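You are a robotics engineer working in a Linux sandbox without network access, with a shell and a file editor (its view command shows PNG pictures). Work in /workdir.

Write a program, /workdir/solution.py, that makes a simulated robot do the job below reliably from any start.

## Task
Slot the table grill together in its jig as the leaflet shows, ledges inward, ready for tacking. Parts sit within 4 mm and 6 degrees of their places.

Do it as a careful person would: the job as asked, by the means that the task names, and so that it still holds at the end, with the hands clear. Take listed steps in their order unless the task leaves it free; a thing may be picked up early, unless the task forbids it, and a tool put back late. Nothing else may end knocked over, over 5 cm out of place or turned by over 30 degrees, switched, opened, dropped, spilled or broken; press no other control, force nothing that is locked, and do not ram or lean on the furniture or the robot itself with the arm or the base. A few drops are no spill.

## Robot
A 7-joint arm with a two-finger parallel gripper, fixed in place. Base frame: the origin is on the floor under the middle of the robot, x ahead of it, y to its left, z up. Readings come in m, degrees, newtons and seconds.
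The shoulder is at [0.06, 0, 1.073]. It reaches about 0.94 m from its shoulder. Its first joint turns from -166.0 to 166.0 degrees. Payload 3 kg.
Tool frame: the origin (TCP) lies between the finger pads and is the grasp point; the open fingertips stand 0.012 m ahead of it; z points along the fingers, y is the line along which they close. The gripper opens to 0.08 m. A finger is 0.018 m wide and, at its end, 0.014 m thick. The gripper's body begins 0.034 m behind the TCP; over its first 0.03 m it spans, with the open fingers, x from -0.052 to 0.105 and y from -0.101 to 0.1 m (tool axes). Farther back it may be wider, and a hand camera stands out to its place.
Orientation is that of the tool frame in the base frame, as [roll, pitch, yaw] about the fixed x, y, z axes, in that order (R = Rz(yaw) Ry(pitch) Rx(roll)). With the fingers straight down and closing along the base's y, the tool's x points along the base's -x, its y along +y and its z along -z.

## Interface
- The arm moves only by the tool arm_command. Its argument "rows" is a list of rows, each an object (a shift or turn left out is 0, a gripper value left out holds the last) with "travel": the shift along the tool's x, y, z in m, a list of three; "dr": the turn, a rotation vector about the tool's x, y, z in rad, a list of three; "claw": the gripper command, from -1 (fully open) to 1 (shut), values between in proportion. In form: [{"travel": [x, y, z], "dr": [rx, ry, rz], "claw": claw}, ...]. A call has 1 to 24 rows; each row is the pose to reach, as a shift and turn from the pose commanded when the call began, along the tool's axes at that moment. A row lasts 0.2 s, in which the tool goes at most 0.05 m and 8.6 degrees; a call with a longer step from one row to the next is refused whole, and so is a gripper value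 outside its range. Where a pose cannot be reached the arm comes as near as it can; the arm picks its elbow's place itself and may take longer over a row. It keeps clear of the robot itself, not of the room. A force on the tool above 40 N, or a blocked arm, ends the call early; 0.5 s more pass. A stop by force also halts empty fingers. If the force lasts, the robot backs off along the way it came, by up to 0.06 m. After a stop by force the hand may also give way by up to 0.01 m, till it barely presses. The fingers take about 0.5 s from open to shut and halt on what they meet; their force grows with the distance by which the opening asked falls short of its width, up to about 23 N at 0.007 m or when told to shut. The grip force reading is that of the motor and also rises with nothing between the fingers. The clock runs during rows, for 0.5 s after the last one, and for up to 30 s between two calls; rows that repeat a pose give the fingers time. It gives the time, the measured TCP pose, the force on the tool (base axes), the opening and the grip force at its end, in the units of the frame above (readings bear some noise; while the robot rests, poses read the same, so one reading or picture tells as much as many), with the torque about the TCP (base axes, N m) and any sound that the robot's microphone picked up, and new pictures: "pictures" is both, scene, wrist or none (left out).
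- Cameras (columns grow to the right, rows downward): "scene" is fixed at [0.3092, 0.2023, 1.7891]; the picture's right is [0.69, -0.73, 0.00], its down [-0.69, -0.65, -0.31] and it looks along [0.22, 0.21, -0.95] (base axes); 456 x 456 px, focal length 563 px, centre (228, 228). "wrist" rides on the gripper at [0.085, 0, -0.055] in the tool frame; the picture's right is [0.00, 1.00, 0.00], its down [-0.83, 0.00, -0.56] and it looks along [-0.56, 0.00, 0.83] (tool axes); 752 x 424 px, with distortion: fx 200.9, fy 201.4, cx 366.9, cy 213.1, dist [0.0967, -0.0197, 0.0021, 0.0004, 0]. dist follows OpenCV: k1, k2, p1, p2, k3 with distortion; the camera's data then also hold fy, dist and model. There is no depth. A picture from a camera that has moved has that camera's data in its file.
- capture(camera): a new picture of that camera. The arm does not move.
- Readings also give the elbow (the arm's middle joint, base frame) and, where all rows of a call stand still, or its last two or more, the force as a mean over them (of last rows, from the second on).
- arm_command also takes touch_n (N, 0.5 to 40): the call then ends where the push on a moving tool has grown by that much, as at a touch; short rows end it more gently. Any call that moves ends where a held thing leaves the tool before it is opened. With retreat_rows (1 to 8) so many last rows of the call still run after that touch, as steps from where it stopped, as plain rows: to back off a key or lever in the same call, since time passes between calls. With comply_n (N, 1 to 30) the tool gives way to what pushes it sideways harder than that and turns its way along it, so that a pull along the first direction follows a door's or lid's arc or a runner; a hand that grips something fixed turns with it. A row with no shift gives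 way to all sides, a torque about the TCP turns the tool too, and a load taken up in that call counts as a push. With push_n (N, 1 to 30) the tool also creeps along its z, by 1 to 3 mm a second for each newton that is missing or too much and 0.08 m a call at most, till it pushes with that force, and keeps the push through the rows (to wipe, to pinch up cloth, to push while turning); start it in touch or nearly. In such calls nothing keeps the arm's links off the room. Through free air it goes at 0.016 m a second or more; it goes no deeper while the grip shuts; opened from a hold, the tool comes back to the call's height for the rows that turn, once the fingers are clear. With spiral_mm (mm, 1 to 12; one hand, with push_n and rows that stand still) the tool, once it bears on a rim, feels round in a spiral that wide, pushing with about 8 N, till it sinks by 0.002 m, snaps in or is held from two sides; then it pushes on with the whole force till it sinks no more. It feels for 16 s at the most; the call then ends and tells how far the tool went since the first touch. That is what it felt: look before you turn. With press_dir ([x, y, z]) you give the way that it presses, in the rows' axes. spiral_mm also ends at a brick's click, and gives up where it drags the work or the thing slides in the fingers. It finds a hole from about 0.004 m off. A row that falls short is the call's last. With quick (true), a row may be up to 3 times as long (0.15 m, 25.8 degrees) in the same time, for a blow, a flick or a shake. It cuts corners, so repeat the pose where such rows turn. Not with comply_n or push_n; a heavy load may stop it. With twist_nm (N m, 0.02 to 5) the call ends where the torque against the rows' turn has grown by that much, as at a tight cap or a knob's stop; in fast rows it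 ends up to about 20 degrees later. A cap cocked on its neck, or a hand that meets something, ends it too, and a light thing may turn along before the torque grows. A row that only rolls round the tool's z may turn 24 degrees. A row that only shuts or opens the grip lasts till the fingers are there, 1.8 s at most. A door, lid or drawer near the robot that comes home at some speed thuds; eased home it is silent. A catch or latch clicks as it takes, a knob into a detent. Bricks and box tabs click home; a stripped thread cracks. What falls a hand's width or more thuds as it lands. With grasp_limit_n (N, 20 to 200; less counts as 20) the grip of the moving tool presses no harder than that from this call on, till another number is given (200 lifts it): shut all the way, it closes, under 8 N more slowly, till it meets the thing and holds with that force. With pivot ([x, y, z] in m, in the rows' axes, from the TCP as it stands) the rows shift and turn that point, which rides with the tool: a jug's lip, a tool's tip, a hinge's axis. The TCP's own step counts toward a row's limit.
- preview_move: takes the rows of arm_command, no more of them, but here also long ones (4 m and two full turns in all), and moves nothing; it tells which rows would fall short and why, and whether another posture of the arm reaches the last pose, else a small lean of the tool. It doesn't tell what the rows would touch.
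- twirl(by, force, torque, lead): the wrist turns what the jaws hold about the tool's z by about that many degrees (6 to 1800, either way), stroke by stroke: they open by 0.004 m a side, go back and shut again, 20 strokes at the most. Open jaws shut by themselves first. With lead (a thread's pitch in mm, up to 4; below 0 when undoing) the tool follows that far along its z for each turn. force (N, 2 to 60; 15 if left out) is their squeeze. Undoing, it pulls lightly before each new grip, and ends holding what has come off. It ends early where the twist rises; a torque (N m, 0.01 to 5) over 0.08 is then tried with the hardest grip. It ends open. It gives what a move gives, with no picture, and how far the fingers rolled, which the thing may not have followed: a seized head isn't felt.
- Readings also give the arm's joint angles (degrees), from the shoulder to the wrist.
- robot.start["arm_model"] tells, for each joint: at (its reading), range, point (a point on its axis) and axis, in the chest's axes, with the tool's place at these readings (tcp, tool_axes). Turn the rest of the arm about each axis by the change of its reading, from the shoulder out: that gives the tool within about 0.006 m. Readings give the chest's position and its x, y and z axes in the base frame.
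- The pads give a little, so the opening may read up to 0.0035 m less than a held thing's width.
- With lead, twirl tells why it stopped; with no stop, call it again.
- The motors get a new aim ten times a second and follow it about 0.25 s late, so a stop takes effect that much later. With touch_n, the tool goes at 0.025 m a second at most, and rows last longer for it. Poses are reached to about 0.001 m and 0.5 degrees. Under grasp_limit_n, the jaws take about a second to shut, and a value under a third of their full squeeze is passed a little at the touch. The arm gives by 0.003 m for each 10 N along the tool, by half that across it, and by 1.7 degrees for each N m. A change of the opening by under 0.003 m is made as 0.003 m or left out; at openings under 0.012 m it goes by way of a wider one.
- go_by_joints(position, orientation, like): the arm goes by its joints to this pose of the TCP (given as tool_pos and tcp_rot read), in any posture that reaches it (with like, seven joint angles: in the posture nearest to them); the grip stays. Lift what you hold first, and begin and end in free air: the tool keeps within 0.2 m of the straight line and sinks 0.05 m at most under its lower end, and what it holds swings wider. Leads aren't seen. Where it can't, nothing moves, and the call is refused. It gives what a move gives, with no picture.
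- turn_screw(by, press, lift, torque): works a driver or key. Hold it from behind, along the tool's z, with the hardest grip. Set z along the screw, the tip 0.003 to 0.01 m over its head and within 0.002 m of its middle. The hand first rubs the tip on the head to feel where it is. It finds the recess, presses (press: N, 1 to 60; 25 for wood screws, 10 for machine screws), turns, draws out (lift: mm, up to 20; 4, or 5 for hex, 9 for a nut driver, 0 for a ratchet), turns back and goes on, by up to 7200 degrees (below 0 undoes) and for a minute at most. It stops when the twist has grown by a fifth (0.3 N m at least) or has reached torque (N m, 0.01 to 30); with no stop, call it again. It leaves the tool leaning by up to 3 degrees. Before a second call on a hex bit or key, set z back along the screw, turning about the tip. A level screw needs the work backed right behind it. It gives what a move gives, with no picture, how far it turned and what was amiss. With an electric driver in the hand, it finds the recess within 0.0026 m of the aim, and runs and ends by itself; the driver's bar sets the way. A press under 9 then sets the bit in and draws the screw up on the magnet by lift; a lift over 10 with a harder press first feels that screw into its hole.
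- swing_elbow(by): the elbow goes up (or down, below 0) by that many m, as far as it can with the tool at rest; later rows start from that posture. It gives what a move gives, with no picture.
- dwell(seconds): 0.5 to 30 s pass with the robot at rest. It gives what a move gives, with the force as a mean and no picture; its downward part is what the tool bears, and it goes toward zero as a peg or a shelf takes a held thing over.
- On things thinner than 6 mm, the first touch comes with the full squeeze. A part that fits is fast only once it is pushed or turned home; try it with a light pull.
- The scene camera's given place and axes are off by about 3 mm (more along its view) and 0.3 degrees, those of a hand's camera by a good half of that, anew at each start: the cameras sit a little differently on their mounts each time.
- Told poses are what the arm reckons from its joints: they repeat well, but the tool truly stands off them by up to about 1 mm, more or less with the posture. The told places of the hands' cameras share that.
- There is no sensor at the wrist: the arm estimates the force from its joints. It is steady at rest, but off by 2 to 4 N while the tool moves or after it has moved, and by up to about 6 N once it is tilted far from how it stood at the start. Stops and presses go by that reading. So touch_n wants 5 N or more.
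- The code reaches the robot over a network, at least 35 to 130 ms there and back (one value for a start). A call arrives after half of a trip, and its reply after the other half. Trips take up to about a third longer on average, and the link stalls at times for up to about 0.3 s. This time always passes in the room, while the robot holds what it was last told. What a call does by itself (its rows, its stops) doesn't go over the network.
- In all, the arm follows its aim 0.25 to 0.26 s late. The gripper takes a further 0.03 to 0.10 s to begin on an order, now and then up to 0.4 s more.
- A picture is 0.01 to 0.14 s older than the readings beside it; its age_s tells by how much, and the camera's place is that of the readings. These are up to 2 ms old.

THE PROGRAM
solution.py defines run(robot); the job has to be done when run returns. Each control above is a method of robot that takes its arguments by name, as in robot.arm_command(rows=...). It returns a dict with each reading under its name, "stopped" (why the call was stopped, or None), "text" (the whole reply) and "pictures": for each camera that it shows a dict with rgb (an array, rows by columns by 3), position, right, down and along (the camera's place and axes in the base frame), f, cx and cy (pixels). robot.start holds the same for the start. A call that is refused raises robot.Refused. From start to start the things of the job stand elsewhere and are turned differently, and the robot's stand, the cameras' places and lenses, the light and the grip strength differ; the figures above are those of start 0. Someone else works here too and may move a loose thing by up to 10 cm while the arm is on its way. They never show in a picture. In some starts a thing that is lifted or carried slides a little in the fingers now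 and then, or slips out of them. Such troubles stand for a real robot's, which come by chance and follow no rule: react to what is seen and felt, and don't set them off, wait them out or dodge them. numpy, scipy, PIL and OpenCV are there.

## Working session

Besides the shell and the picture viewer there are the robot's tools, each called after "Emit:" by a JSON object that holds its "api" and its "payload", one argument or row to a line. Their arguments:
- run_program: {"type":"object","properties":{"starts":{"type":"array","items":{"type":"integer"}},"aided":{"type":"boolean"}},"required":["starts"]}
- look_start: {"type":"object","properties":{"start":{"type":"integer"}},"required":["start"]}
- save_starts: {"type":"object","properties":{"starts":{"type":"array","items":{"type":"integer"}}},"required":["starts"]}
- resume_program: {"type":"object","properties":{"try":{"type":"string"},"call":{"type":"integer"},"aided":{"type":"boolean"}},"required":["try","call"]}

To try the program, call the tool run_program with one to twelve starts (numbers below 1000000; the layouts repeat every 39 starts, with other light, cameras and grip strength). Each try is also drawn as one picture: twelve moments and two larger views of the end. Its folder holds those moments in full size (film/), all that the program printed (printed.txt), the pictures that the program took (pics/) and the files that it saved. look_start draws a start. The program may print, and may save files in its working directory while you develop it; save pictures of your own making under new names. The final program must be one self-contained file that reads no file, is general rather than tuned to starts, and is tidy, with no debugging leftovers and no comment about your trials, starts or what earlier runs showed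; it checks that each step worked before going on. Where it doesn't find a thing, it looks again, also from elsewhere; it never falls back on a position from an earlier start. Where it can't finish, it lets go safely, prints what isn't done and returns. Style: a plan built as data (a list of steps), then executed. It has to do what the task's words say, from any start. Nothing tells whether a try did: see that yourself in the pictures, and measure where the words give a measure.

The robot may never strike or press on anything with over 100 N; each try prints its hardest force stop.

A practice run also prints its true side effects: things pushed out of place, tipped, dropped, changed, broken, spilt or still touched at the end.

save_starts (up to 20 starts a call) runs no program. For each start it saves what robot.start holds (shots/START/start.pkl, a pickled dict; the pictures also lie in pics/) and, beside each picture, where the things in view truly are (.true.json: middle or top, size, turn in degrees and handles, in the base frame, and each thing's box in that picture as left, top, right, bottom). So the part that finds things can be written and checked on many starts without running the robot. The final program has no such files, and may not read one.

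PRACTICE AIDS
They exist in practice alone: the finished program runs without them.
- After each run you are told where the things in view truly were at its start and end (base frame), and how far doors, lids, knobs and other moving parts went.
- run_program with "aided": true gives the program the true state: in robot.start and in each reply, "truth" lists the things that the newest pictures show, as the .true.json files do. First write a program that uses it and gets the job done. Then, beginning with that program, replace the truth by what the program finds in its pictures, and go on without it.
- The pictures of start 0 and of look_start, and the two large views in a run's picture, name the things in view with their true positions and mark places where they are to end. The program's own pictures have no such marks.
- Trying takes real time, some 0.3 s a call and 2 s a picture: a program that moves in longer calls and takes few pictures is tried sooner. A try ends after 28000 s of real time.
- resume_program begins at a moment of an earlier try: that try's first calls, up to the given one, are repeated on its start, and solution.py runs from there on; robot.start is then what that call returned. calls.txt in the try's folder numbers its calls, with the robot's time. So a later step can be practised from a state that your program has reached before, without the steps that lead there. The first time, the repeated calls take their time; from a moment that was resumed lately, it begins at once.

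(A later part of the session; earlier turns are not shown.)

Emit:
{"api": "run_program", "payload": {
  "starts": [500,493,494,508,510,518,520,521,522,523]
}}

```text
start 500: the program ran to its end; ended at 1070 s after 458 calls; force stops 1, the hardest at 40 N; side effects: none; picture: runs/051_start500/film.png
truly, at the start (base frame, m): end plate middle [0.181, 0.533, 0.798], turned 45.0 degrees; side plate middle [0.119, 0.595, 0.778], turned 45.0 degrees; grill handle middle [0.119, 0.41, 0.752], turned -130.0 degrees; end plate middle [0.211, 0.503, 0.798], turned 45.0 degrees; side plate middle [0.149, 0.565, 0.778], turned 45.0 degrees; grill handle middle [0.256, 0.237, 0.752], turned 164.0 degrees; charcoal plate middle [0.582, 0.294, 0.754], turned 136.0 degrees; grill rod middle [0.327, 0.459, 0.753], turned 48.0 degrees; grill rod middle [0.511, 0.222, 0.745], turned 154.0 degrees; grill rod middle [0.421, 0.145, 0.76], turned 45.0 degrees; grill rod middle [0.392, 0.354, 0.753], turned 9.0 degrees; grill rod middle [0.477, 0.088, 0.76], turned 45.0 degrees; short mitred tube middle [0.521, 0.023, 0.75], turned 45.0 degrees; short mitred tube middle [0.558, -0.013, 0.75], turned 45.0 degrees; long mitred tube middle [0.645, 0.147, 0.75], turned 45.0 degrees; locating peg middle [0.614, -0.044, 0.772], turned -45.0 degrees
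truly, at the end (base frame, m): end plate middle [0.291, 0.452, 0.801], turned -135.0 degrees; side plate middle [0.301, 0.357, 0.82], turned 135.0 degrees; grill handle middle [0.417, 0.325, 0.84], turned -45.0 degrees; end plate middle [0.396, 0.347, 0.801], turned 45.0 degrees; side plate middle [0.386, 0.442, 0.82], turned 135.0 degrees; grill handle middle [0.269, 0.473, 0.84], turned 135.0 degrees; charcoal plate middle [0.343, 0.399, 0.807], turned -45.0 degrees; grill rod middle [0.343, 0.4, 0.849], turned -135.0 degrees; grill rod middle [0.324, 0.419, 0.849], turned 45.0 degrees; grill rod middle [0.304, 0.44, 0.849], turned 45.0 degrees; grill rod middle [0.384, 0.36, 0.849], turned 45.0 degrees; grill rod middle [0.364, 0.38, 0.849], turned 45.0 degrees; leaflet middle [0.508, 0.634, 0.873], turned -41.0 degrees; long mitred tube middle [0.645, 0.147, 0.75], turned 45.0 degrees; short mitred tube middle [0.521, 0.023, 0.75], turned 45.0 degrees
fit rod 1: the part slipped out of the fingers
fit rod 1: the fingers missed the rod
fit rod 4: the part slipped out of the fingers
fit rod 5: the part slipped out of the fingers
The grill is slotted together.
time 1070.2 cpu 294 views 136 calls 457

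start 493: the program ran to its end; ended at 1033 s after 437 calls; force stops 0; side effects: none; picture: runs/051_start493/film.png
truly, at the start (base frame, m): end plate middle [0.181, 0.675, 0.798], turned 45.0 degrees; side plate middle [0.119, 0.737, 0.778], turned 45.0 degrees; grill handle middle [0.136, 0.492, 0.752], turned 1.0 degrees; end plate middle [0.211, 0.644, 0.798], turned 45.0 degrees; side plate middle [0.149, 0.706, 0.778], turned 45.0 degrees; grill handle middle [0.374, 0.35, 0.752], turned -48.0 degrees; charcoal plate middle [0.589, 0.469, 0.754], turned -43.0 degrees; grill rod middle [0.41, 0.555, 0.753], turned -104.0 degrees; grill rod middle [0.327, 0.279, 0.745], turned 136.0 degrees; grill rod middle [0.627, 0.344, 0.745], turned -144.0 degrees; grill rod middle [0.264, 0.443, 0.751], turned 48.0 degrees; grill rod middle [0.466, 0.175, 0.745], turned -136.0 degrees; short mitred tube middle [0.489, 0.156, 0.75], turned 24.0 degrees; short mitred tube middle [0.558, 0.128, 0.75], turned 45.0 degrees; locating peg middle [0.58, 0.064, 0.772], turned -45.0 degrees; locating peg middle [0.614, 0.098, 0.772], turned -45.0 degrees
truly, at the end (base frame, m): end plate middle [0.291, 0.593, 0.8], turned -135.0 degrees; side plate middle [0.301, 0.498, 0.82], turned 135.0 degrees; grill handle middle [0.417, 0.467, 0.84], turned -45.0 degrees; end plate middle [0.395, 0.489, 0.8], turned 45.0 degrees; side plate middle [0.386, 0.583, 0.82], turned 135.0 degrees; grill handle middle [0.269, 0.615, 0.84], turned 135.0 degrees; charcoal plate middle [0.343, 0.54, 0.807], turned 135.0 degrees; grill rod middle [0.382, 0.501, 0.849], turned -135.0 degrees; grill rod middle [0.305, 0.582, 0.849], turned -135.0 degrees; grill rod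 middle [0.343, 0.541, 0.849], turned 45.0 degrees; grill rod middle [0.363, 0.521, 0.849], turned 45.0 degrees; grill rod middle [0.324, 0.561, 0.849], turned 45.0 degrees; leaflet middle [0.553, 0.776, 0.873], turned -45.0 degrees; long mitred tube middle [0.645, 0.288, 0.75], turned 45.0 degrees; short mitred tube middle [0.489, 0.156, 0.75], turned 24.0 degrees
fit the far side plate: the part slipped out of the fingers
fit the charcoal plate: the part slipped out of the fingers
fit rod 3: the part slipped out of the fingers
The grill is slotted together.
time 1033.4 cpu 308 views 131 calls 436

start 494: the program ran to its end; ended at 848 s after 367 calls; force stops 0; side effects: none; picture: runs/051_start494/film.png
truly, at the start (base frame, m): end plate middle [0.322, 0.604, 0.798], turned 45.0 degrees; side plate middle [0.26, 0.666, 0.778], turned 45.0 degrees; grill handle middle [0.245, 0.475, 0.752], turned -55.0 degrees; end plate middle [0.353, 0.573, 0.798], turned 45.0 degrees; side plate middle [0.291, 0.636, 0.778], turned 45.0 degrees; grill handle middle [0.367, 0.342, 0.752], turned -92.0 degrees; charcoal plate middle [0.738, 0.333, 0.754], turned 121.0 degrees; grill rod middle [0.473, 0.151, 0.745], turned 135.0 degrees; grill rod middle [0.499, 0.467, 0.753], turned 104.0 degrees; grill rod middle [0.562, 0.216, 0.76], turned 45.0 degrees; grill rod middle [0.59, 0.187, 0.76], turned 45.0 degrees; grill rod middle [0.653, 0.155, 0.745], turned 37.0 degrees; top tool cabinet drawer middle [-0.312, 0.453, 0.872], slid to 0.0 (shut 0.0, open 0.375); second tool cabinet drawer middle [-0.312, 0.453, 0.779], slid to 0.0 (shut 0.0, open 0.375)
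truly, at the end (base frame, m): end plate middle [0.432, 0.522, 0.8], turned -135.0 degrees; side plate middle [0.442, 0.427, 0.82], turned 135.0 degrees; grill handle middle [0.559, 0.396, 0.84], turned -45.0 degrees; end plate middle [0.537, 0.418, 0.801], turned 45.0 degrees; side plate middle [0.527, 0.512, 0.82], turned 135.0 degrees; grill handle middle [0.41, 0.544, 0.841], turned 135.0 degrees; charcoal plate middle [0.484, 0.47, 0.807], turned -45.0 degrees; grill rod middle [0.465, 0.489, 0.849], turned 45.0 degrees; grill rod middle [0.445, 0.51, 0.849], turned 45.0 degrees; grill rod middle [0.525, 0.43, 0.849], turned 45.0 degrees; grill rod middle [0.505, 0.45, 0.849], turned 45.0 degrees; grill rod middle [0.485, 0.47, 0.849], turned 45.0 degrees; leaflet middle [0.621, 0.707, 0.873], turned -52.0 degrees; long mitred tube middle [0.786, 0.218, 0.75], turned 45.0 degrees; short mitred tube middle [0.663, 0.094, 0.75], turned 45.0 degrees
truly, parts that move: top tool cabinet drawer slides from 0 (shut) to 375 (open) mm: 0 at the start, 0 to 0 on the way, 0 at the end; second tool cabinet drawer slides from 0 (shut) to 375 (open) mm: 0 at the start, 0 to 0 on the way, 0 at the end
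fit the right end plate: the part slipped out of the fingers
fit rod 1: the part slipped out of the fingers
The grill is slotted together.
time 848.4 cpu 249 views 106 calls 366

start 508: the program ran to its end; ended at 1370 s after 417 calls; force stops 0; side effects: none; picture: runs/051_start508/film.png
truly, at the start (base frame, m): end plate middle [0.322, 0.604, 0.798], turned 45.0 degrees; side plate middle [0.26, 0.666, 0.778], turned 45.0 degrees; grill handle middle [0.221, 0.453, 0.752], turned 67.0 degrees; end plate middle [0.353, 0.573, 0.798], turned 45.0 degrees; side plate middle [0.291, 0.636, 0.778], turned 45.0 degrees; grill handle middle [0.424, 0.295, 0.752], turned -111.0 degrees; charcoal plate middle [0.719, 0.332, 0.754], turned 27.0 degrees; grill rod middle [0.441, 0.44, 0.753], turned -60.0 degrees; grill rod middle [0.575, 0.531, 0.751], turned -16.0 degrees; grill rod middle [0.483, 0.48, 0.753], turned 127.0 degrees; grill rod middle [0.59, 0.187, 0.76], turned 45.0 degrees; grill rod middle [0.636, 0.139, 0.745], turned -127.0 degrees
truly, at the end (base frame, m): end plate middle [0.432, 0.523, 0.8], turned -135.0 degrees; side plate middle [0.442, 0.428, 0.82], turned 135.0 degrees; grill handle middle [0.221, 0.453, 0.752], turned 67.0 degrees; end plate middle [0.537, 0.418, 0.8], turned 45.0 degrees; side plate middle [0.527, 0.513, 0.82], turned 135.0 degrees; grill handle middle [0.424, 0.295, 0.752], turned -111.0 degrees; charcoal plate middle [0.483, 0.472, 0.807], turned -45.0 degrees; grill rod middle [0.533, 0.244, 0.76], turned -135.0 degrees; grill rod middle [0.524, 0.431, 0.849], turned -135.0 degrees; grill rod middle [0.563, 0.216, 0.76], turned 45.0 degrees; grill rod middle [0.59, 0.187, 0.76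], turned 45.0 degrees; grill rod middle [0.636, 0.139, 0.745], turned -127.0 degrees; short mitred tube middle [0.663, 0.094, 0.75], turned 45.0 degrees; short mitred tube middle [0.699, 0.057, 0.75], turned 45.0 degrees; long mitred tube middle [0.786, 0.218, 0.75], turned 45.0 degrees; locating peg middle [0.755, 0.027, 0.772], turned -45.0 degrees
fit the left end plate: the fingers met something on their way down
Not done: fit rod 2, fit rod 3, fit rod 4, fit rod 5, fit the right handle, fit the left handle, check the grill
time 1369.8 cpu 800 views 94 calls 416

start 510: the program ran to its end; ended at 737 s after 321 calls; force stops 0; side effects: none; picture: runs/051_start510/film.png
truly, at the start (base frame, m): end plate middle [0.555, 0.099, 0.798], turned 0.0 degrees; side plate middle [0.555, 0.187, 0.778], turned 0.0 degrees; grill handle middle [0.412, 0.056, 0.752], turned 150.0 degrees; end plate middle [0.555, 0.056, 0.798], turned 0.0 degrees; side plate middle [0.555, 0.144, 0.778], turned 0.0 degrees; grill handle middle [0.4, -0.19, 0.752], turned -138.0 degrees; charcoal plate middle [0.662, -0.357, 0.754], turned 88.0 degrees; grill rod middle [0.402, -0.385, 0.76], turned -180.0 degrees; grill rod middle [0.547, -0.193, 0.753], turned -140.0 degrees; grill rod middle [0.45, -0.345, 0.76], turned 0.0 degrees; grill rod middle [0.491, -0.471, 0.745], turned -61.0 degrees; grill rod middle [0.574, -0.388, 0.745], turned -91.0 degrees
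truly, at the end (base frame, m): end plate middle [0.576, -0.036, 0.801], turned -180.0 degrees; side plate middle [0.515, -0.11, 0.82], turned 90.0 degrees; grill handle middle [0.575, -0.215, 0.84], turned -90.0 degrees; end plate middle [0.575, -0.184, 0.801], turned 0.0 degrees; side plate middle [0.635, -0.11, 0.82], turned 90.0 degrees; grill handle middle [0.575, -0.005, 0.84], turned 90.0 degrees; charcoal plate middle [0.575, -0.109, 0.807], turned 90.0 degrees; grill rod middle [0.574, -0.082, 0.849], turned -180.0 degrees; grill rod middle [0.575, -0.138, 0.849], turned -180.0 degrees; grill rod middle [0.575, -0.166, 0.849], turned 0.0 degrees; grill rod middle [0.576, -0.054, 0.849], turned -180.0 degrees; grill rod middle [0.576, -0.11, 0.849], turned -180.0 degrees; leaflet middle [0.875, -0.1, 0.873], turned -97.0 degrees; long mitred tube middle [0.61, -0.502, 0.75], turned 0.0 degrees; short mitred tube middle [0.435, -0.502, 0.75], turned 0.0 degrees
fit the left handle: the part slipped out of the fingers
The grill is slotted together.
time 737.0 cpu 218 views 90 calls 320

start 518: the program ran to its end; ended at 730 s after 336 calls; force stops 0; side effects: none; picture: runs/051_start518/film.png
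truly, at the start (base frame, m): end plate middle [0.287, 0.568, 0.798], turned 45.0 degrees; side plate middle [0.225, 0.631, 0.778], turned 45.0 degrees; grill handle middle [0.186, 0.442, 0.752], turned 108.0 degrees; end plate middle [0.318, 0.538, 0.798], turned 45.0 degrees; side plate middle [0.255, 0.6, 0.778], turned 45.0 degrees; grill handle middle [0.371, 0.248, 0.752], turned 25.0 degrees; charcoal plate middle [0.69, 0.267, 0.754], turned -142.0 degrees; grill rod middle [0.272, 0.347, 0.745], turned 83.0 degrees; grill rod middle [0.499, 0.209, 0.76], turned 45.0 degrees; grill rod middle [0.513, 0.404, 0.753], turned 174.0 degrees; grill rod middle [0.549, 0.148, 0.76], turned 45.0 degrees; grill rod middle [0.583, 0.124, 0.76], turned 45.0 degrees; top tool cabinet drawer middle [-0.347, 0.418, 0.872], slid to 0.0 (shut 0.0, open 0.375)
truly, at the end (base frame, m): end plate middle [0.397, 0.487, 0.801], turned -135.0 degrees; side plate middle [0.407, 0.392, 0.82], turned 135.0 degrees; grill handle middle [0.375, 0.509, 0.84], turned 135.0 degrees; end plate middle [0.501, 0.382, 0.801], turned 45.0 degrees; side plate middle [0.492, 0.477, 0.82], turned 135.0 degrees; grill handle middle [0.523, 0.361, 0.84], turned -45.0 degrees; charcoal plate middle [0.449, 0.434, 0.807], turned -45.0 degrees; grill rod middle [0.41, 0.475, 0.849], turned 45.0 degrees; grill rod middle [0.449, 0.434, 0.849], turned 45.0 degrees; grill rod middle [0.469, 0.415, 0.849], turned 45.0 degrees; grill rod middle [0.489, 0.395, 0.849], turned 45.0 degrees; grill rod middle [0.429, 0.454, 0.849], turned 45.0 degrees; leaflet middle [0.647, 0.68, 0.873], turned -43.0 degrees; long mitred tube middle [0.751, 0.182, 0.75], turned 45.0 degrees; short mitred tube middle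 [0.627, 0.059, 0.75], turned 45.0 degrees
truly, parts that move: top tool cabinet drawer slides from 0 (shut) to 375 (open) mm: 0 at the start, 0 to 0 on the way, 0 at the end
fit the right end plate: the part slipped out of the fingers
fit rod 5: the fingers missed the rod
The grill is slotted together.
time 730.3 cpu 187 views 92 calls 335

start 520: the program ran to its end; ended at 993 s after 427 calls; force stops 0; side effects: none; picture: runs/051_start520/film.png
truly, at the start (base frame, m): end plate middle [0.705, 0.149, 0.798], turned 0.0 degrees; side plate middle [0.705, 0.237, 0.778], turned 0.0 degrees; grill handle middle [0.543, -0.009, 0.752], turned 64.0 degrees; end plate middle [0.705, 0.106, 0.798], turned 0.0 degrees; side plate middle [0.705, 0.194, 0.778], turned 0.0 degrees; grill handle middle [0.557, -0.137, 0.752], turned 71.0 degrees; charcoal plate middle [0.813, -0.277, 0.754], turned -162.0 degrees; grill rod middle [0.809, -0.079, 0.753], turned -176.0 degrees; grill rod middle [0.842, -0.019, 0.751], turned 163.0 degrees; grill rod middle [0.6, -0.295, 0.76], turned 0.0 degrees; grill rod middle [0.6, -0.335, 0.76], turned 0.0 degrees; grill rod middle [0.627, -0.403, 0.745], turned -13.0 degrees; short mitred tube middle [0.585, -0.452, 0.75], turned 0.0 degrees
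truly, at the end (base frame, m): end plate middle [0.725, 0.014, 0.8], turned -180.0 degrees; side plate middle [0.665, -0.06, 0.82], turned 90.0 degrees; grill handle middle [0.725, -0.165, 0.84], turned -90.0 degrees; end plate middle [0.725, -0.134, 0.8], turned 0.0 degrees; side plate middle [0.785, -0.06, 0.82], turned 90.0 degrees; grill handle middle [0.725, 0.045, 0.84], turned 90.0 degrees; charcoal plate middle [0.726, -0.058, 0.807], turned -90.0 degrees; grill rod middle [0.725, -0.088, 0.849], turned 180.0 degrees; grill rod middle [0.726, -0.117, 0.849], turned 0.0 degrees; grill rod middle [0.725, -0.033, 0.849], turned 0.0 degrees; grill rod middle [0.725, -0.004, 0.849], turned 0.0 degrees; grill rod middle [0.725, -0.061, 0.849], turned 180.0 degrees; leaflet middle [1.046, -0.106, 0.873], turned -92.0 degrees; long mitred tube middle [0.76, -0.452, 0.75], turned 0.0 degrees; short mitred tube middle [0.585, -0.452, 0.75], turned 0.0 degrees
fit the near side plate: the part slipped out of the fingers
fit rod 3: the part slipped out of the fingers
fit rod 5: the part slipped out of the fingers
The grill is slotted together.
time 993.2 cpu 286 views 131 calls 426

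start 521: the program ran to its end; ended at 1847 s after 769 calls; force stops 0; side effects: none; picture: runs/051_start521/film.png
truly, at the start (base frame, m): end plate middle [0.505, 0.049, 0.798], turned 0.0 degrees; side plate middle [0.505, 0.137, 0.778], turned 0.0 degrees; grill handle middle [0.369, -0.06, 0.752], turned 107.0 degrees; end plate middle [0.505, 0.006, 0.798], turned 0.0 degrees; side plate middle [0.505, 0.094, 0.778], turned 0.0 degrees; grill handle middle [0.357, -0.253, 0.752], turned -20.0 degrees; charcoal plate middle [0.612, -0.392, 0.754], turned -68.0 degrees; grill rod middle [0.492, -0.188, 0.753], turned 0.0 degrees; grill rod middle [0.57, -0.126, 0.753], turned -22.0 degrees; grill rod middle [0.4, -0.395, 0.76], turned 0.0 degrees; grill rod middle [0.4, -0.435, 0.76], turned 0.0 degrees; grill rod middle [0.466, -0.512, 0.745], turned -6.0 degrees; short mitred tube middle [0.385, -0.552, 0.75], turned 0.0 degrees; short mitred tube middle [0.385, -0.604, 0.75], turned 0.0 degrees; locating peg middle [0.355, -0.665, 0.772], turned -90.0 degrees; locating peg middle [0.403, -0.665, 0.772], turned -90.0 degrees
truly, at the end (base frame, m): end plate middle [0.525, -0.086, 0.8], turned -180.0 degrees; side plate middle [0.585, -0.16, 0.82], turned 90.0 degrees; grill handle middle [0.526, -0.265, 0.84], turned -90.0 degrees; end plate middle [0.525, -0.234, 0.8], turned 0.0 degrees; side plate middle [0.465, -0.16, 0.82], turned 90.0 degrees; grill handle middle [0.525, -0.056, 0.84], turned 90.0 degrees; charcoal plate middle [0.526, -0.158, 0.807], turned -90.0 degrees; grill rod middle [0.526, -0.133, 0.849], turned 0.0 degrees; grill rod middle [0.525, -0.189, 0.849], turned 180.0 degrees; grill rod middle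 [0.525, -0.217, 0.849], turned 0.0 degrees; grill rod middle [0.525, -0.16, 0.849], turned 0.0 degrees; grill rod middle [0.526, -0.104, 0.849], turned 0.0 degrees; leaflet middle [0.845, -0.257, 0.873], turned -92.0 degrees; long mitred tube middle [0.56, -0.552, 0.75], turned 0.0 degrees; short mitred tube middle [0.385, -0.552, 0.75], turned 0.0 degrees
clear the jig: the part slipped out of the fingers
fit the charcoal plate: the part slipped out of the fingers
fit rod 5: the part slipped out of the fingers
fit rod 5: the part slipped out of the fingers
fit rod 5: the part slipped out of the fingers
solution.py:2416: UserWarning: Gimbal lock detected. Setting third angle to zero since it is not possible to uniquely determine all angles.
  if enter: log(name,*map(fmt,a),*(f'{x}={fmt(y)}' for x,y in k.items()))
fit the right handle: the part slipped out of the fingers
fit the right handle: the part slipped out of the fingers
The grill is slotted together.
time 1847.4 cpu 946 views 235 calls 768

start 522: the program ran to its end; ended at 648 s after 301 calls; force stops 0; side effects: none; picture: runs/051_start522/film.png
truly, at the start (base frame, m): end plate middle [0.322, 0.675, 0.798], turned 45.0 degrees; side plate middle [0.26, 0.737, 0.778], turned 45.0 degrees; grill handle middle [0.284, 0.52, 0.752], turned -44.0 degrees; end plate middle [0.353, 0.644, 0.798], turned 45.0 degrees; side plate middle [0.291, 0.706, 0.778], turned 45.0 degrees; grill handle middle [0.354, 0.425, 0.752], turned 87.0 degrees; charcoal plate middle [0.715, 0.411, 0.754], turned 153.0 degrees; grill rod middle [0.416, 0.284, 0.745], turned -50.0 degrees; grill rod middle [0.483, 0.558, 0.753], turned -48.0 degrees; grill rod middle [0.562, 0.286, 0.76], turned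 45.0 degrees; grill rod middle [0.576, 0.476, 0.753], turned -125.0 degrees; grill rod middle [0.619, 0.23, 0.76], turned 45.0 degrees; short mitred tube middle [0.663, 0.165, 0.75], turned 45.0 degrees; short mitred tube middle [0.699, 0.128, 0.75], turned 45.0 degrees; locating peg middle [0.721, 0.064, 0.772], turned -45.0 degrees
truly, at the end (base frame, m): end plate middle [0.432, 0.593, 0.8], turned -135.0 degrees; side plate middle [0.442, 0.498, 0.82], turned 135.0 degrees; grill handle middle [0.558, 0.467, 0.84], turned -45.0 degrees; end plate middle [0.537, 0.488, 0.8], turned 45.0 degrees; side plate middle [0.527, 0.583, 0.82], turned 135.0 degrees; grill handle middle [0.411, 0.615, 0.84], turned 135.0 degrees; charcoal plate middle [0.484, 0.54, 0.807], turned 135.0 degrees; grill rod middle [0.446, 0.58, 0.849], turned -135.0 degrees; grill rod middle [0.524, 0.5, 0.849], turned -135.0 degrees; grill rod middle [0.485, 0.54, 0.849], turned 45.0 degrees; grill rod middle [0.505, 0.521, 0.849], turned -135.0 degrees; grill rod middle [0.465, 0.56, 0.849], turned 45.0 degrees; leaflet middle [0.711, 0.773, 0.873], turned -48.0 degrees; long mitred tube middle [0.786, 0.288, 0.75], turned 45.0 degrees; short mitred tube middle [0.663, 0.165, 0.75], turned 45.0 degrees
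The grill is slotted together.
time 647.7 cpu 134 views 73 calls 300

start 523: the program ran to its end; ended at 1569 s after 481 calls; force stops 0; side effects: none; picture: runs/051_start523/film.png
truly, at the start (base frame, m): end plate middle [0.181, 0.533, 0.798], turned 45.0 degrees; side plate middle [0.119, 0.595, 0.778], turned 45.0 degrees; grill handle middle [0.105, 0.4, 0.752], turned 155.0 degrees; end plate middle [0.211, 0.503, 0.798], turned 45.0 degrees; side plate middle [0.149, 0.565, 0.778], turned 45.0 degrees; grill handle middle [0.244, 0.236, 0.752], turned 42.0 degrees; charcoal plate middle [0.547, 0.331, 0.754], turned -129.0 degrees; grill rod middle [0.336, 0.416, 0.753], turned -15.0 degrees; grill rod middle [0.295, 0.322, 0.753], turned -66.0 degrees; grill rod middle [0.421, 0.145, 0.76], turned 45.0 degrees; grill rod middle [0.425, 0.206, 0.759], turned 40.0 degrees; grill rod middle [0.55, 0.08, 0.745], turned -8.0 degrees; short mitred tube middle [0.526, 0.023, 0.75], turned 50.0 degrees; short mitred tube middle [0.566, -0.011, 0.75], turned 50.0 degrees; locating peg middle [0.58, -0.078, 0.772], turned -45.0 degrees; locating peg middle [0.614, -0.044, 0.772], turned -45.0 degrees
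truly, at the end (base frame, m): end plate middle [0.291, 0.452, 0.8], turned -135.0 degrees; side plate middle [0.628, 0.258, 0.741], turned 45.0 degrees; grill handle middle [0.105, 0.4, 0.752], turned 155.0 degrees; end plate middle [0.395, 0.347, 0.8], turned 45.0 degrees; side plate middle [0.385, 0.442, 0.82], turned 135.0 degrees; grill handle middle [0.244, 0.236, 0.752], turned 42.0 degrees; charcoal plate middle [0.547, 0.331, 0.754], turned -129.0 degrees; grill rod middle [0.449, 0.116, 0.76], turned -135.0 degrees; grill rod middle [0.364, 0.202, 0.76], turned -135.0 degrees; grill rod middle [0.421, 0.145, 0.76], turned 45.0 degrees; grill rod middle [0.425, 0.206, 0.759], turned 40.0 degrees; grill rod middle [0.55, 0.08, 0.745], turned -8.0 degrees; long mitred tube middle [0.639, 0.157, 0.75], turned 50.0 degrees; long mitred tube middle [0.679, 0.123, 0.75], turned 50.0 degrees; locating peg middle [0.75, 0.092, 0.772], turned -45.0 degrees; locating peg middle [0.716, 0.058, 0.772], turned -45.0 degrees
fit the near side plate: the part slipped out of the fingers
fit the near side plate: the part slipped out of the fingers
fit the near side plate: the part slipped out of the fingers
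fit the near side plate: the part slipped out of the fingers
fit the near side plate: the part slipped out of the fingers
Not done: fit the near side plate, fit the charcoal plate, fit rod 1, fit rod 2, fit rod 3, fit rod 4, fit rod 5, fit the right handle, fit the left handle, check the grill
time 1569.2 cpu 1267 views 143 calls 480
```

```bash
cd /workdir; grep -n "fit ROD(0.0 -28" runs/051_start508/log.txt | head -3; awk '/fit ROD\(0.0 -28/{c++} c>=1&&c<=3' runs/051_start508/log.txt | grep -v " \. " | cut -c1-200 | head -60
```

```text
454: 481.5 c213 fit ROD(0.0 -28.0 109.0 | 0.0 0.0 0.0)s0.00
491: 543.4 c226 fit ROD(0.0 -28.0 109.0 | 0.0 0.0 0.0)s0.00
528: 606.4 c241 fit ROD(0.0 -28.0 109.0 | 0.0 0.0 0.0)s0.00
 481.5 c213 fit ROD(0.0 -28.0 109.0 | 0.0 0.0 0.0)s0.00
 481.5 c213  loosen ROD(-124.4 -195.2 20.0 | 0.0 -0.1 -0.0)s0.00
 481.5 c213   locate ROD(-124.4 -195.2 20.0 | 0.0 -0.1 -0.0)s0.00
 514.4 c215    look 52 tool(-124.6 -140.4 145.6 | 0.0 0.2 0.1) gap 80.0
 517.3 c217    look 53 tool(-124.8 -250.9 145.7 | 0.0 0.2 0.1) gap 80.0
 517.3 c217   locate -> None  cpu 3
 517.3 c217  loosen -> None  cpu 3
 517.3 c217  take ROD(-124.4 -195.0 19.4 | -0.3 -0.1 0.0)s0.00 ROD(0.0 -28.0 109.0 | 0.0 0.0 0.0)s0.00
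 517.3 c217   pick ROD(-124.4 -195.0 19.4 | -0.3 -0.1 0.0)s0.00 G(0.0 -0.1 2.6 | 0.0 0.0 3.0) o22 w9.2 a0 c0.6
 534.7 c220  take -> None  cpu 9
 534.7 c220  put ROD(0.0 -28.0 109.0 | 0.0 0.0 0.0)s0.00 10 None
 534.7 c220   hover ROD(0.0 -28.0 109.0 | 0.0 0.0 0.0)s0.00 10
 534.7 c220  put -> False  
 534.7 c220  lay_aside
 534.7 c220   put ROD(-124.4 -195.2 20.0 | 0.0 -0.1 -0.0)s0.00 8
 534.7 c220    hover ROD(-124.4 -195.2 20.0 | 0.0 -0.1 -0.0)s0.00 8
 537.6 c222      look 54 tool(-125.9 -195.5 44.5 | -0.1 0.0 -0.0) gap 9.2
 537.6 c222     read_grip -> None ROD(-0.8 0.0 3.2 | 180.0 0.0 180.0)s0.00  
 537.6 c222    hover -> (-124.4 -195.2 20.0 | 0.0 -0.1 -0.0)  
 537.6 c222    line_up (-124.4 -195.2 33.0 | 0.0 -0.1 -0.0)
 538.3 c223    line_up -> [-0.  0.  0.]  
 538.3 c223    lower (-124.4 -195.2 20.0 | 0.0 -0.1 -0.0) [-0.  0.  0.] 2
 538.3 c223     feel_to (-124.4 -195.2 18.0 | 0.0 -0.1 -0.0) [-0.  0.  0.]
 540.5 c224     feel_to -> 1.21  
 540.5 c224    release
 543.4 c226   put -> True  
 543.4 c226 fit -> None  cpu 55
 543.4 c226 fit ROD(0.0 -28.0 109.0 | 0.0 0.0 0.0)s0.00
 543.4 c226  loosen ROD(-124.4 -195.2 20.0 | 0.0 -0.1 -0.0)s0.00
 543.4 c226   locate ROD(-124.4 -195.2 20.0 | 0.0 -0.1 -0.0)s0.00
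 576.0 c229    look 55 tool(-124.4 -140.8 145.5 | -0.1 0.0 -0.0) gap 80.0
 579.0 c231    look 56 tool(-124.7 -250.4 145.4 | -0.1 0.0 -0.1) gap 80.0
 579.0 c231  take ROD(-124.4 -194.9 19.6 | -0.1 -0.1 -0.0)s0.00 ROD(0.0 -28.0 109.0 | 0.0 0.0 0.0)s0.00
 579.0 c231   pick ROD(-124.4 -194.9 19.6 | -0.1 -0.1 -0.0)s0.00 G(0.0 -0.1 2.6 | 0.0 0.0 3.0) o22 w9.2 a0 c0.6
 598.1 c235  take -> None  cpu 10
 598.1 c235  put ROD(0.0 -28.0 109.0 | 0.0 0.0 0.0)s0.00 10 None
 598.1 c235   hover ROD(0.0 -28.0 109.0 | 0.0 0.0 0.0)s0.00 10
 598.1 c235  put -> False  
 598.1 c235  lay_aside
 598.1 c235   put ROD(-124.4 -195.2 20.0 | 0.0 -0.1 -0.0)s0.00 8
 598.1 c235    hover ROD(-124.4 -195.2 20.0 | 0.0 -0.1 -0.0)s0.00 8
 600.8 c237      look 57 tool(-125.1 -195.7 43.8 | -0.3 0.1 0.1) gap 9.2
 600.8 c237     read_grip -> None ROD(-0.2 0.0 2.3 | -180.0 0.1 -180.0)s0.00  
 600.8 c237    hover -> (-124.4 -195.2 20.0 | 0.0 -0.1 -0.0)  
 600.8 c237    line_up (-124.4 -195.2 33.0 | 0.0 -0.1 -0.0)
 601.6 c238    line_up -> [ 0. -0. -0.]  
 601.6 c238    lower (-124.4 -195.2 20.0 | 0.0 -0.1 -0.0) [ 0. -0. -0.] 2
 601.6 c238     feel_to (-124.4 -195.2 18.0 | 0.0 -0.1 -0.0) [ 0. -0. -0.]
 603.5 c239     feel_to -> 1.50  
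 603.5 c239    release
 606.4 c241   put -> True  
 606.4 c241 fit -> None  cpu 43
 606.4 c241 fit ROD(0.0 -28.0 109.0 | 0.0 0.0 0.0)s0.00
 606.4 c241  loosen ROD(-124.4 -195.2 20.0 | 0.0 -0.1 -0.0)s0.00
 606.4 c241   locate ROD(-124.4 -195.2 20.0 | 0.0 -0.1 -0.0)s0.00
 639.5 c244    look 58 tool(-124.3 -140.3 145.3 | -0.3 0.1 0.1) gap 80.0
 642.3 c246    look 59 tool(-124.8 -250.4 145.5 | -0.3 0.1 0.1) gap 80.0
 642.3 c246   locate -> None  cpu 3
 642.3 c246  loosen -> None  cpu 3
 642.3 c246  take ROD(-124.9 -195.1 20.0 | -0.4 -0.1 0.0)s0.00 ROD(0.0 -28.0 109.0 | 0.0 0.0 0.0)s0.00
```

```bash
cd /workdir; awk '/fit SIDE\(-60/{c++} c>=1' runs/051_start523/log.txt | grep "fit SIDE\| pick \|!!\|set_down\| push \|read_grip\|  SIDE(\|lay_aside\|plan_push ->\|put" | cut -c1-200 | head -90
```

```text
 295.1 c126 fit SIDE(-60.0 0.0 48.0 | 90.0 0.0 0.0)s0.00
 303.2 c130   pick SIDE(-18.7 297.1 6.8 | -0.0 -0.1 -0.1)s0.45 G(0.0 0.0 44.0 | 0.0 0.0 0.0) o16 w3 a0 c0.0
 313.2 c134  put SIDE(-60.0 0.0 48.0 | 90.0 0.0 0.0)s0.00 65 <bound method Job.mesh_side_plate of <<run_path>.Job object at 0x7f5e76db5550>>
 317.9 c135   hover !! Slipped the part slipped out of the fingers
 317.9 c135  put !! Slipped the part slipped out of the fingers
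 317.9 c135 fit !! Slipped the part slipped out of the fingers
              SIDE(60.3 0.4 48.5 | 90.0 -0.1 -0.2)s0.63
              SIDE(-30.9 233.9 30.3 | 43.2 -0.0 90.0)s0.74 cpu 49
 370.2 c167 fit SIDE(-60.0 0.0 48.0 | 90.0 0.0 0.0)s0.00
 408.0 c171   plan_push -> None  cpu 5
 408.0 c171   pick SIDE(-30.6 234.1 30.3 | 43.2 -0.0 90.0)s0.74 G(-14.0 9.4 32.5 | 0.0 0.0 -90.0) o80 w65 a0 c7.5
 441.8 c177  put SIDE(-60.0 0.0 48.0 | 90.0 0.0 0.0)s0.00 65 <bound method Job.mesh_side_plate of <<run_path>.Job object at 0x7f5e76db5550>>
 441.8 c177  put -> False  
 441.8 c177  lay_aside
 441.8 c177   set_down (100.0 -269.0 6.3 | -0.0 0.0 90.0) SIDE(100.0 -269.0 1.5 | -0.0 0.0 90.0)s0.00 12 3
 485.8 c182  lay_aside -> None  cpu 62
 485.8 c182 fit SIDE(-60.0 0.0 48.0 | 90.0 0.0 0.0)s0.00
 492.4 c187   pick SIDE(100.1 -269.5 1.9 | -0.1 0.0 90.0)s0.00 G(16.1 13.2 32.5 | -10.0 0.0 -90.0) o73 w65 a0 c12.7
 506.2 c192  put SIDE(-60.0 0.0 48.0 | 90.0 0.0 0.0)s0.00 65 <bound method Job.mesh_side_plate of <<run_path>.Job object at 0x7f5e76db5550>>
 506.2 c192  put -> False  
 506.2 c192  lay_aside
 506.2 c192   set_down (100.0 -269.0 1.8 | -0.0 0.0 90.0) SIDE(100.0 -269.0 1.5 | -0.0 0.0 90.0)s0.00 12 3
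 546.2 c196  lay_aside -> None  cpu 65
 546.2 c196 fit SIDE(-60.0 0.0 48.0 | 90.0 0.0 0.0)s0.00
 553.1 c201   pick SIDE(100.9 -268.9 2.0 | 0.1 -0.0 90.0)s0.00 G(16.1 13.2 32.5 | -10.0 0.0 -90.0) o73 w65 a0 c12.7
 568.8 c208  put SIDE(-60.0 0.0 48.0 | 90.0 0.0 0.0)s0.00 65 <bound method Job.mesh_side_plate of <<run_path>.Job object at 0x7f5e76db5550>>
 568.8 c208  put -> False  
 568.8 c208  lay_aside
 568.8 c208   set_down (100.0 -269.0 1.8 | -0.0 0.0 90.0) SIDE(100.0 -269.0 1.5 | -0.0 0.0 90.0)s0.00 12 3
 609.2 c212  lay_aside -> None  cpu 70
 609.2 c212 fit SIDE(-60.0 0.0 48.0 | 90.0 0.0 0.0)s0.00
 616.2 c217   pick SIDE(99.6 -268.7 1.7 | 0.3 -0.0 90.0)s0.00 G(14.0 11.8 32.5 | 0.0 0.0 -90.0) o73 w65 a0 c12.1
 630.6 c221  put SIDE(-60.0 0.0 48.0 | 90.0 0.0 0.0)s0.00 65 <bound method Job.mesh_side_plate of <<run_path>.Job object at 0x7f5e76db5550>>
 630.6 c221  put -> False  
 630.6 c221  lay_aside
 630.6 c221   set_down (100.0 -269.0 1.7 | -0.0 0.0 90.0) SIDE(100.0 -269.0 1.5 | -0.0 0.0 90.0)s0.00 12 3
 666.4 c223    feel_to !! Slipped the part slipped out of the fingers
 666.4 c223   set_down !! Slipped the part slipped out of the fingers
 666.4 c223  lay_aside !! Slipped the part slipped out of the fingers
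 666.4 c223 fit !! Slipped the part slipped out of the fingers
              SIDE(60.3 0.4 48.5 | 90.0 -0.1 -0.2)s0.63
              SIDE(101.5 -275.0 2.0 | 178.2 -0.0 -90.0)s0.61 cpu 52
 721.2 c256 fit SIDE(-60.0 0.0 48.0 | 90.0 0.0 0.0)s0.00
 757.1 c260   pick SIDE(101.1 -274.9 1.6 | 178.2 -0.0 -90.0)s0.61 G(-16.1 -13.2 32.5 | -10.0 0.0 90.0) o73 w65 a0 c12.7
 780.0 c264  put SIDE(-60.0 0.0 48.0 | 90.0 0.0 0.0)s0.00 65 <bound method Job.mesh_side_plate of <<run_path>.Job object at 0x7f5e76db5550>>
 780.0 c264  put -> False  
 780.0 c264  lay_aside
 780.0 c264   set_down (100.0 -269.0 1.7 | 180.0 0.0 -90.0) SIDE(100.0 -269.0 1.5 | 180.0 0.0 -90.0)s0.00 12 3
 821.7 c270  lay_aside -> None  cpu 67
 821.7 c270 fit SIDE(-60.0 0.0 48.0 | 90.0 0.0 0.0)s0.00
 827.9 c275   plan_push -> None  cpu 3
 827.9 c275   pick SIDE(100.6 -269.0 1.6 | 179.6 -0.0 -90.0)s0.00 G(-16.1 -13.2 32.5 | -10.0 0.0 90.0) o73 w65 a0 c12.7
 844.7 c280  put SIDE(-60.0 0.0 48.0 | 90.0 0.0 0.0)s0.00 65 <bound method Job.mesh_side_plate of <<run_path>.Job object at 0x7f5e76db5550>>
 844.7 c280  put -> False  
 844.7 c280  lay_aside
 844.7 c280   set_down (100.0 -269.0 1.5 | 180.0 0.0 -90.0) SIDE(100.0 -269.0 1.5 | 180.0 0.0 -90.0)s0.00 12 3
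 876.5 c281   set_down !! Slipped the part slipped out of the fingers
 876.5 c281  lay_aside !! Slipped the part slipped out of the fingers
 876.5 c281 fit !! Slipped the part slipped out of the fingers
              SIDE(60.3 0.4 48.5 | 90.0 -0.1 -0.2)s0.63
              SIDE(115.0 -291.9 2.3 | -10.1 0.0 90.0)s0.62 cpu 58
 936.0 c315 fit SIDE(-60.0 0.0 48.0 | 90.0 0.0 0.0)s0.00
 972.3 c319   pick SIDE(115.0 -291.6 1.8 | -10.1 0.0 90.0)s0.62 G(42.0 11.8 32.5 | 0.0 0.0 -90.0) o80 w65 a0 c12.9
 994.0 c326  put SIDE(-60.0 0.0 48.0 | 90.0 0.0 0.0)s0.00 65 <bound method Job.mesh_side_plate of <<run_path>.Job object at 0x7f5e76db5550>>
 994.0 c326  put -> False  
 994.0 c326  lay_aside
 994.0 c326   set_down (100.0 -269.0 1.7 | -0.0 0.0 90.0) SIDE(100.0 -269.0 1.5 | -0.0 0.0 90.0)s0.00 12 3
1034.1 c331  lay_aside -> None  cpu 69
1034.1 c331 fit SIDE(-60.0 0.0 48.0 | 90.0 0.0 0.0)s0.00
1043.5 c337   pick SIDE(99.8 -268.7 2.0 | -0.0 0.0 90.0)s0.00 G(16.1 13.2 32.5 | -10.0 0.0 -90.0) o73 w65 a0 c12.7
1058.0 c342  put SIDE(-60.0 0.0 48.0 | 90.0 0.0 0.0)s0.00 65 <bound method Job.mesh_side_plate of <<run_path>.Job object at 0x7f5e76db5550>>
1058.0 c342  put -> False  
1058.0 c342  lay_aside
1058.0 c342   set_down (100.0 -269.0 1.5 | -0.0 0.0 90.0) SIDE(100.0 -269.0 1.5 | -0.0 0.0 90.0)s0.00 12 3
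1089.7 c343   set_down !! Slipped the part slipped out of the fingers
1089.7 c343  lay_aside !! Slipped the part slipped out of the fingers
1089.7 c343 fit !! Slipped the part slipped out of the fingers
              SIDE(60.3 0.4 48.5 | 90.0 -0.1 -0.2)s0.63
              SIDE(118.0 -292.3 2.1 | -10.9 0.0 90.0)s0.64 cpu 43
1143.9 c376 fit SIDE(-60.0 0.0 48.0 | 90.0 0.0 0.0)s0.00
1180.4 c380   pick SIDE(117.5 -292.0 2.0 | -10.9 -0.0 90.0)s0.64 G(42.0 11.8 32.5 | 0.0 0.0 -90.0) o80 w65 a0 c12.9
1200.1 c386  put SIDE(-60.0 0.0 48.0 | 90.0 0.0 0.0)s0.00 65 <bound method Job.mesh_side_plate of <<run_path>.Job object at 0x7f5e76db5550>>
1200.1 c386  put -> False  
1200.1 c386  lay_aside
1200.1 c386   set_down (100.0 -269.0 2.0 | -0.0 0.0 90.0) SIDE(100.0 -269.0 1.5 | -0.0 0.0 90.0)s0.00 12 3
1240.1 c390  lay_aside -> None  cpu 57
1240.1 c390 fit SIDE(-60.0 0.0 48.0 | 90.0 0.0 0.0)s0.00
1247.4 c395   pick SIDE(100.5 -269.2 1.5 | 0.1 -0.0 90.0)s0.00 G(16.1 13.2 32.5 | -10.0 0.0 -90.0) o73 w65 a0 c12.7
1261.6 c400  put SIDE(-60.0 0.0 48.0 | 90.0 0.0 0.0)s0.00 65 <bound method Job.mesh_side_plate of <<run_path>.Job object at 0x7f5e76db5550>>
1261.6 c400  put -> False  
```

```bash
cd /workdir/dev; ./build.sh; sed -n 1,108p ../src/50_grasps.py | grep -v "^$"; sed -n 128,203p ../src/50_grasps.py | grep -v "^$"; grep -n "def tightness" -A16 ../src/35_volume.py
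```

```text
2384 solution.py
# ---------------------------------------------------------------- grasps and the room for them
FINGERTIP = 12.3
LOW_THINGS, TALL_THINGS = 29, 170
MOST_LEAN = 56
AWKWARD, REGRASP = 6, 20
BACKLASH = 5
FINGER_BOX = np.array([(-11, -67, -34), (11, 67, FINGERTIP)])
HAND_BOXES = np.array([
    [(-21, -102, -75), (21, 102, -34)], [(-28, -102, -125), (28, 102, -75)],
    [(-55, -18, -82), (0, 18, -44)], [(72, -14, -84), (109, 14, -49)], [(0, -6, -102), (85, 6, -70)],
    [(-46, -92, -165), (46, 46, -110)], [(-60, -60, -300), (60, 60, -165)]], float)
def finger_boxes(opening):
    half = opening / 2
    return np.array([[(-9, -half - 14.5, -8), (9, half + 14.5, FINGERTIP)],
                     [(-10, -half - 20, -15), (10, half + 20, -8)],
                     [(-11, -half - 27, -34), (11, half + 27, -15)]])
def box_distance(points, boxes):
    return min(np.maximum(low - points, points - high).max(1).min(initial=99) for low, high in boxes)
def lowest(T, boxes):
    return (np.minimum(boxes[:, 0] * T[2, :3], boxes[:, 1] * T[2, :3]).sum(1) + T[2, 3]).min()
def most_torque(opening):
    """The torque that the pads hold about their closing line; more on the edges of a plate than on its faces."""
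    return 190 if opening > 60 else 130
def way_up(T):
    """The steepest direction in which the fingers can leave what is between them."""
    return unit((0, 0, 1) - T[2, 1] * T[:3, 1])
@dataclass(eq=False)
class Grasp:
    """A tool pose in a part's frame. The pads close on a width along the site's y, at first askew to it."""
    pose: np.ndarray
    site: np.ndarray
    width: float
    opening: float
    cost: float
    shallow: bool = False
    askew: float = 0
    def closed(self, relative):
        """The part's pose in the tool frame once the pads have closed flat on it."""
        site = relative @ self.site
        x, y = unit(site[:3, 0] * (1, 0, 1)), np.array([0, np.sign(site[1, 1]), 0])
        axes = np.c_[x, y, np.cross(x, y)]
        return placed(-axes @ (inv(site)[:3, 3] * (1, 0, 1)), axes) @ inv(self.site)
    @cached_property
    def grip(self):
        return self.closed(inv(self.pose))
def grasps(site, width, openings, shifts=(0,), pitches=(0,), rolls=(0,), depths=(None,), extra=0):
    """Grasps down along a site's z; a depth is how far the lowest finger corner goes past the site."""
    for opening, shift, pitch, roll, depth, yaw in itertools.product(openings, shifts, pitches, rolls, depths, (0, 180)):
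        cost = (shift / 30) ** 2 + (pitch / 12) ** 2 + (roll / 4) ** 2 + (openings[0] - opening) / 6 + yaw / 1800
        back, past = 0, FINGERTIP
        if depth is not None:
            past = depth - 9 * abs(np.sin(np.radians(pitch))) - (opening / 2 + 14.5) * abs(np.sin(np.radians(roll)))
            back = FINGERTIP - past / np.cos(np.radians(pitch))
            bite = FINGERTIP - back + 9 * abs(np.tan(np.radians(pitch))) - width / 2 * abs(np.sin(np.radians(roll)))
            cost += (depths[0] - depth) / 6 + max(0, 3.5 - bite) * 2 if bite > 1.2 else np.inf
        if cost < np.inf:
            yield Grasp(site @ hand((shift, 0, 0), yaw, pitch, roll) @ pose((0, 0, -back)), site, width, opening,
                        cost + extra, past < 5)
def pinches(site, most=50, aside=0):
    """Grasps of a sheet's edge, out of which the site's z points; askew, they turn the sheet as they close."""
    for bite, pitch, askew, yaw in itertools.product((20, 13, 8), span(30, 15), (*span(50, 10), 35, -35, 45, -45), (0, 180)):
        turn = np.radians(abs(askew))
        opening = max(16, bite * np.tan(turn) + 4 / np.cos(turn) + 4)
        edge = (0, np.sign(askew) * (4 - opening / 2) * min(abs(askew) / 30, 1), FINGERTIP - bite)
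        slipping = (askew / 40) ** 4 * (2 + (20 - bite) ** 2 / 15 + abs(aside) / 20)
        if abs(askew) <= most:
            yield Grasp(site @ hand((0, 0, 0), yaw, pitch, askew) @ inv(pose(edge)), site, 3, opening,
                        AWKWARD + (20 - bite) / 4 + (pitch / 20) ** 2 + slipping, askew=abs(askew))
def plate_grasps(site, edges, across):
    """The usual grasp, pinches at edges (x, z, turn), and grasps from edge to edge (x, low z, high z)."""
    yield from grasps(site, 3, (16, 12))
    for (x, z, turn), side in itertools.product(edges, (1, -1)):
        yield from pinches(pose((side * x, 0, z), pitch=side * turn), 30 if turn else 50, x) if x or side > 0 else ()
    for (x, low, high), roll in itertools.product(across, (90, -90)):
        site, width = pose((x, 0, (low + high) / 2), roll=roll) @ pose((0, 0, 1.5)), high - low
        yield from grasps(site, width, (80, width + 8), (0,), span(30, 10), (0,), (7.5, 4.4, 2), AWKWARD + abs(x) / 14)
        for lean in (5, -5, 10, -10):
            yield from grasps(site, width, (80,), (0,), span(20, 10), (lean,), 1.6 * abs(lean) + np.array([6, 4, 2]),
                              AWKWARD + abs(x) / 14 - lean ** 2 / 25)
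def charcoal_grasps():
    yield from grasps(pose((0, 0, 30)), 4, (22, 14), span(12, 12), span(30, 10), span(20, 4))
    for turn, half in ((0, 56.3), (90, 76.3), (180, 56.3), (270, 76.3)):
        yield from pinches(pose((0, 0, 1.5), turn, roll=90) @ pose((0, 0, half)))
    """A way to lie: the pose, the regrasps still needed from it, and from how far off a part topples into it."""
    pose: np.ndarray
    regrasps: int
    slack: float
@dataclass(eq=False)
class Kind:
    """What the hand needs to know of a part: entry is the height over its place at which it meets its guides."""
    name: str
    shape: Shape
    weight: float
    entry: float
    slide: float
    turns: tuple
    rests: list
    grasps: list
    def __post_init__(self):
        self.grasps = list(self.grasps)
        self.costs = np.array([grasp.cost for grasp in self.grasps])
        self.poses = np.array([grasp.pose for grasp in self.grasps])
    def ranked(self, T):
        """The grasps of a part at the pose T with their costs, the best first, as far as they come from above."""
        lean = np.degrees(np.arccos(np.clip(-self.poses[:, :3, 2] @ T[2, :3], -1, 1)))
        torque = self.weight * np.cross(self.shape.middle - self.poses[:, :3, 3], T[2, :3])
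        torque = abs(np.sum(torque * self.poses[:, :3, 1], 1))
        costs = self.costs + (np.maximum(lean - 25, 0) / 12) ** 2 + np.interp(torque, (70, 130, 190), (0, 4, 22))
        return ((costs[i], self.grasps[i]) for i in np.argsort(costs)
                if lean[i] < MOST_LEAN and torque[i] < most_torque(self.grasps[i].opening))
    def letting_go(self, rest, grip, opening):
        """The pose from which a part so held settles into this rest, with the hand clear of the bench; or None."""
        lean, resting = np.degrees(lean_and_yaw(rest.pose @ inv(grip))[0]), apply(rest.pose, self.shape.cloud)
        for less in np.arange(0, rest.slack + 1, 5):
            P = nudge(np.r_[0, 0, 0, -less * unit(lean)]) @ rest.pose
            points = apply(P, self.shape.cloud)
            foot = points[:, 2] < points[:, 2].min() + 1
            P = shifted(P, *(resting - points)[foot, :2].mean(0), resting[:, 2].min() - points[:, 2].min())
            T = P @ inv(grip)
            fall = max(0, 0.5 - lowest(T, finger_boxes(opening)), 4 - lowest(T, HAND_BOXES))
            torque = self.weight * np.cross(apply(grip, self.shape.middle), T[2, :3])[1]
            if norm(lean) - less < MOST_LEAN - 4 and fall < 6 and abs(torque) < most_torque(opening):
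                return shifted(P, z=fall)
        return None
    @cache
    def regrasps(self, grasp):
        """How many more grasps it takes after this one; infinite where the hand runs into the part itself."""
        points = apply(grasp.grip, self.shape.cloud)
        beside = points[abs(points[:, 1]) > grasp.width / 2 + 1]
        if (box_distance(beside, finger_boxes(grasp.opening)) < 0.5
                or box_distance(np.vstack([points, apply(inv(grasp.pose), self.shape.cloud)]), HAND_BOXES) < 1.5):
            return np.inf
        return next((rest.regrasps for rest in self.rests
                     if self.letting_go(rest, grasp.grip, grasp.width + 5) is not None), np.inf)
SHELF_HEIGHT = 70
def plate_rests(middle):
    """Upright in the rack, level on the top edges of two others, or flat on the bench."""
    level = [pose((0, -middle, 1.5), yaw, roll=roll) for yaw, roll in ((0, -90), (180, 90))]
    return [Rest(pose((0, 0, RACK_FLOOR)), 0, 0), *(Rest(shifted(T, z=SHELF_HEIGHT), 1, 0) for T in level),
            *(Rest(T, 2, 65) for T in level)]
KINDS = {kind.shape: kind for kind in (
    Kind('end plate', END, 2.5, 14, 32, (0,), plate_rests(56), plate_grasps(
        pose((0, 0, 84)), [(0, 95, 0), (36, 105, 0), (78, 55, 90), (0, 28, 180), (58, 0, 180)], [(0, 28, 95)])),
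    Kind('side plate', SIDE, 2.5, 65, 32, (0, 180), plate_rests(31), plate_grasps(
        pose((0, 0, 44)), [(14, 65, 0), (42, 65, 0), (100, 33, 90), (0, 0, 180), (40, 0, 180)],
        [(x, 0, 65) for x in range(-70, 71, 28)])),
    Kind('charcoal plate', CHARCOAL, 2.5, 60, 10, (0, 180), [Rest(np.eye(4), 0, 60)], charcoal_grasps()),
```

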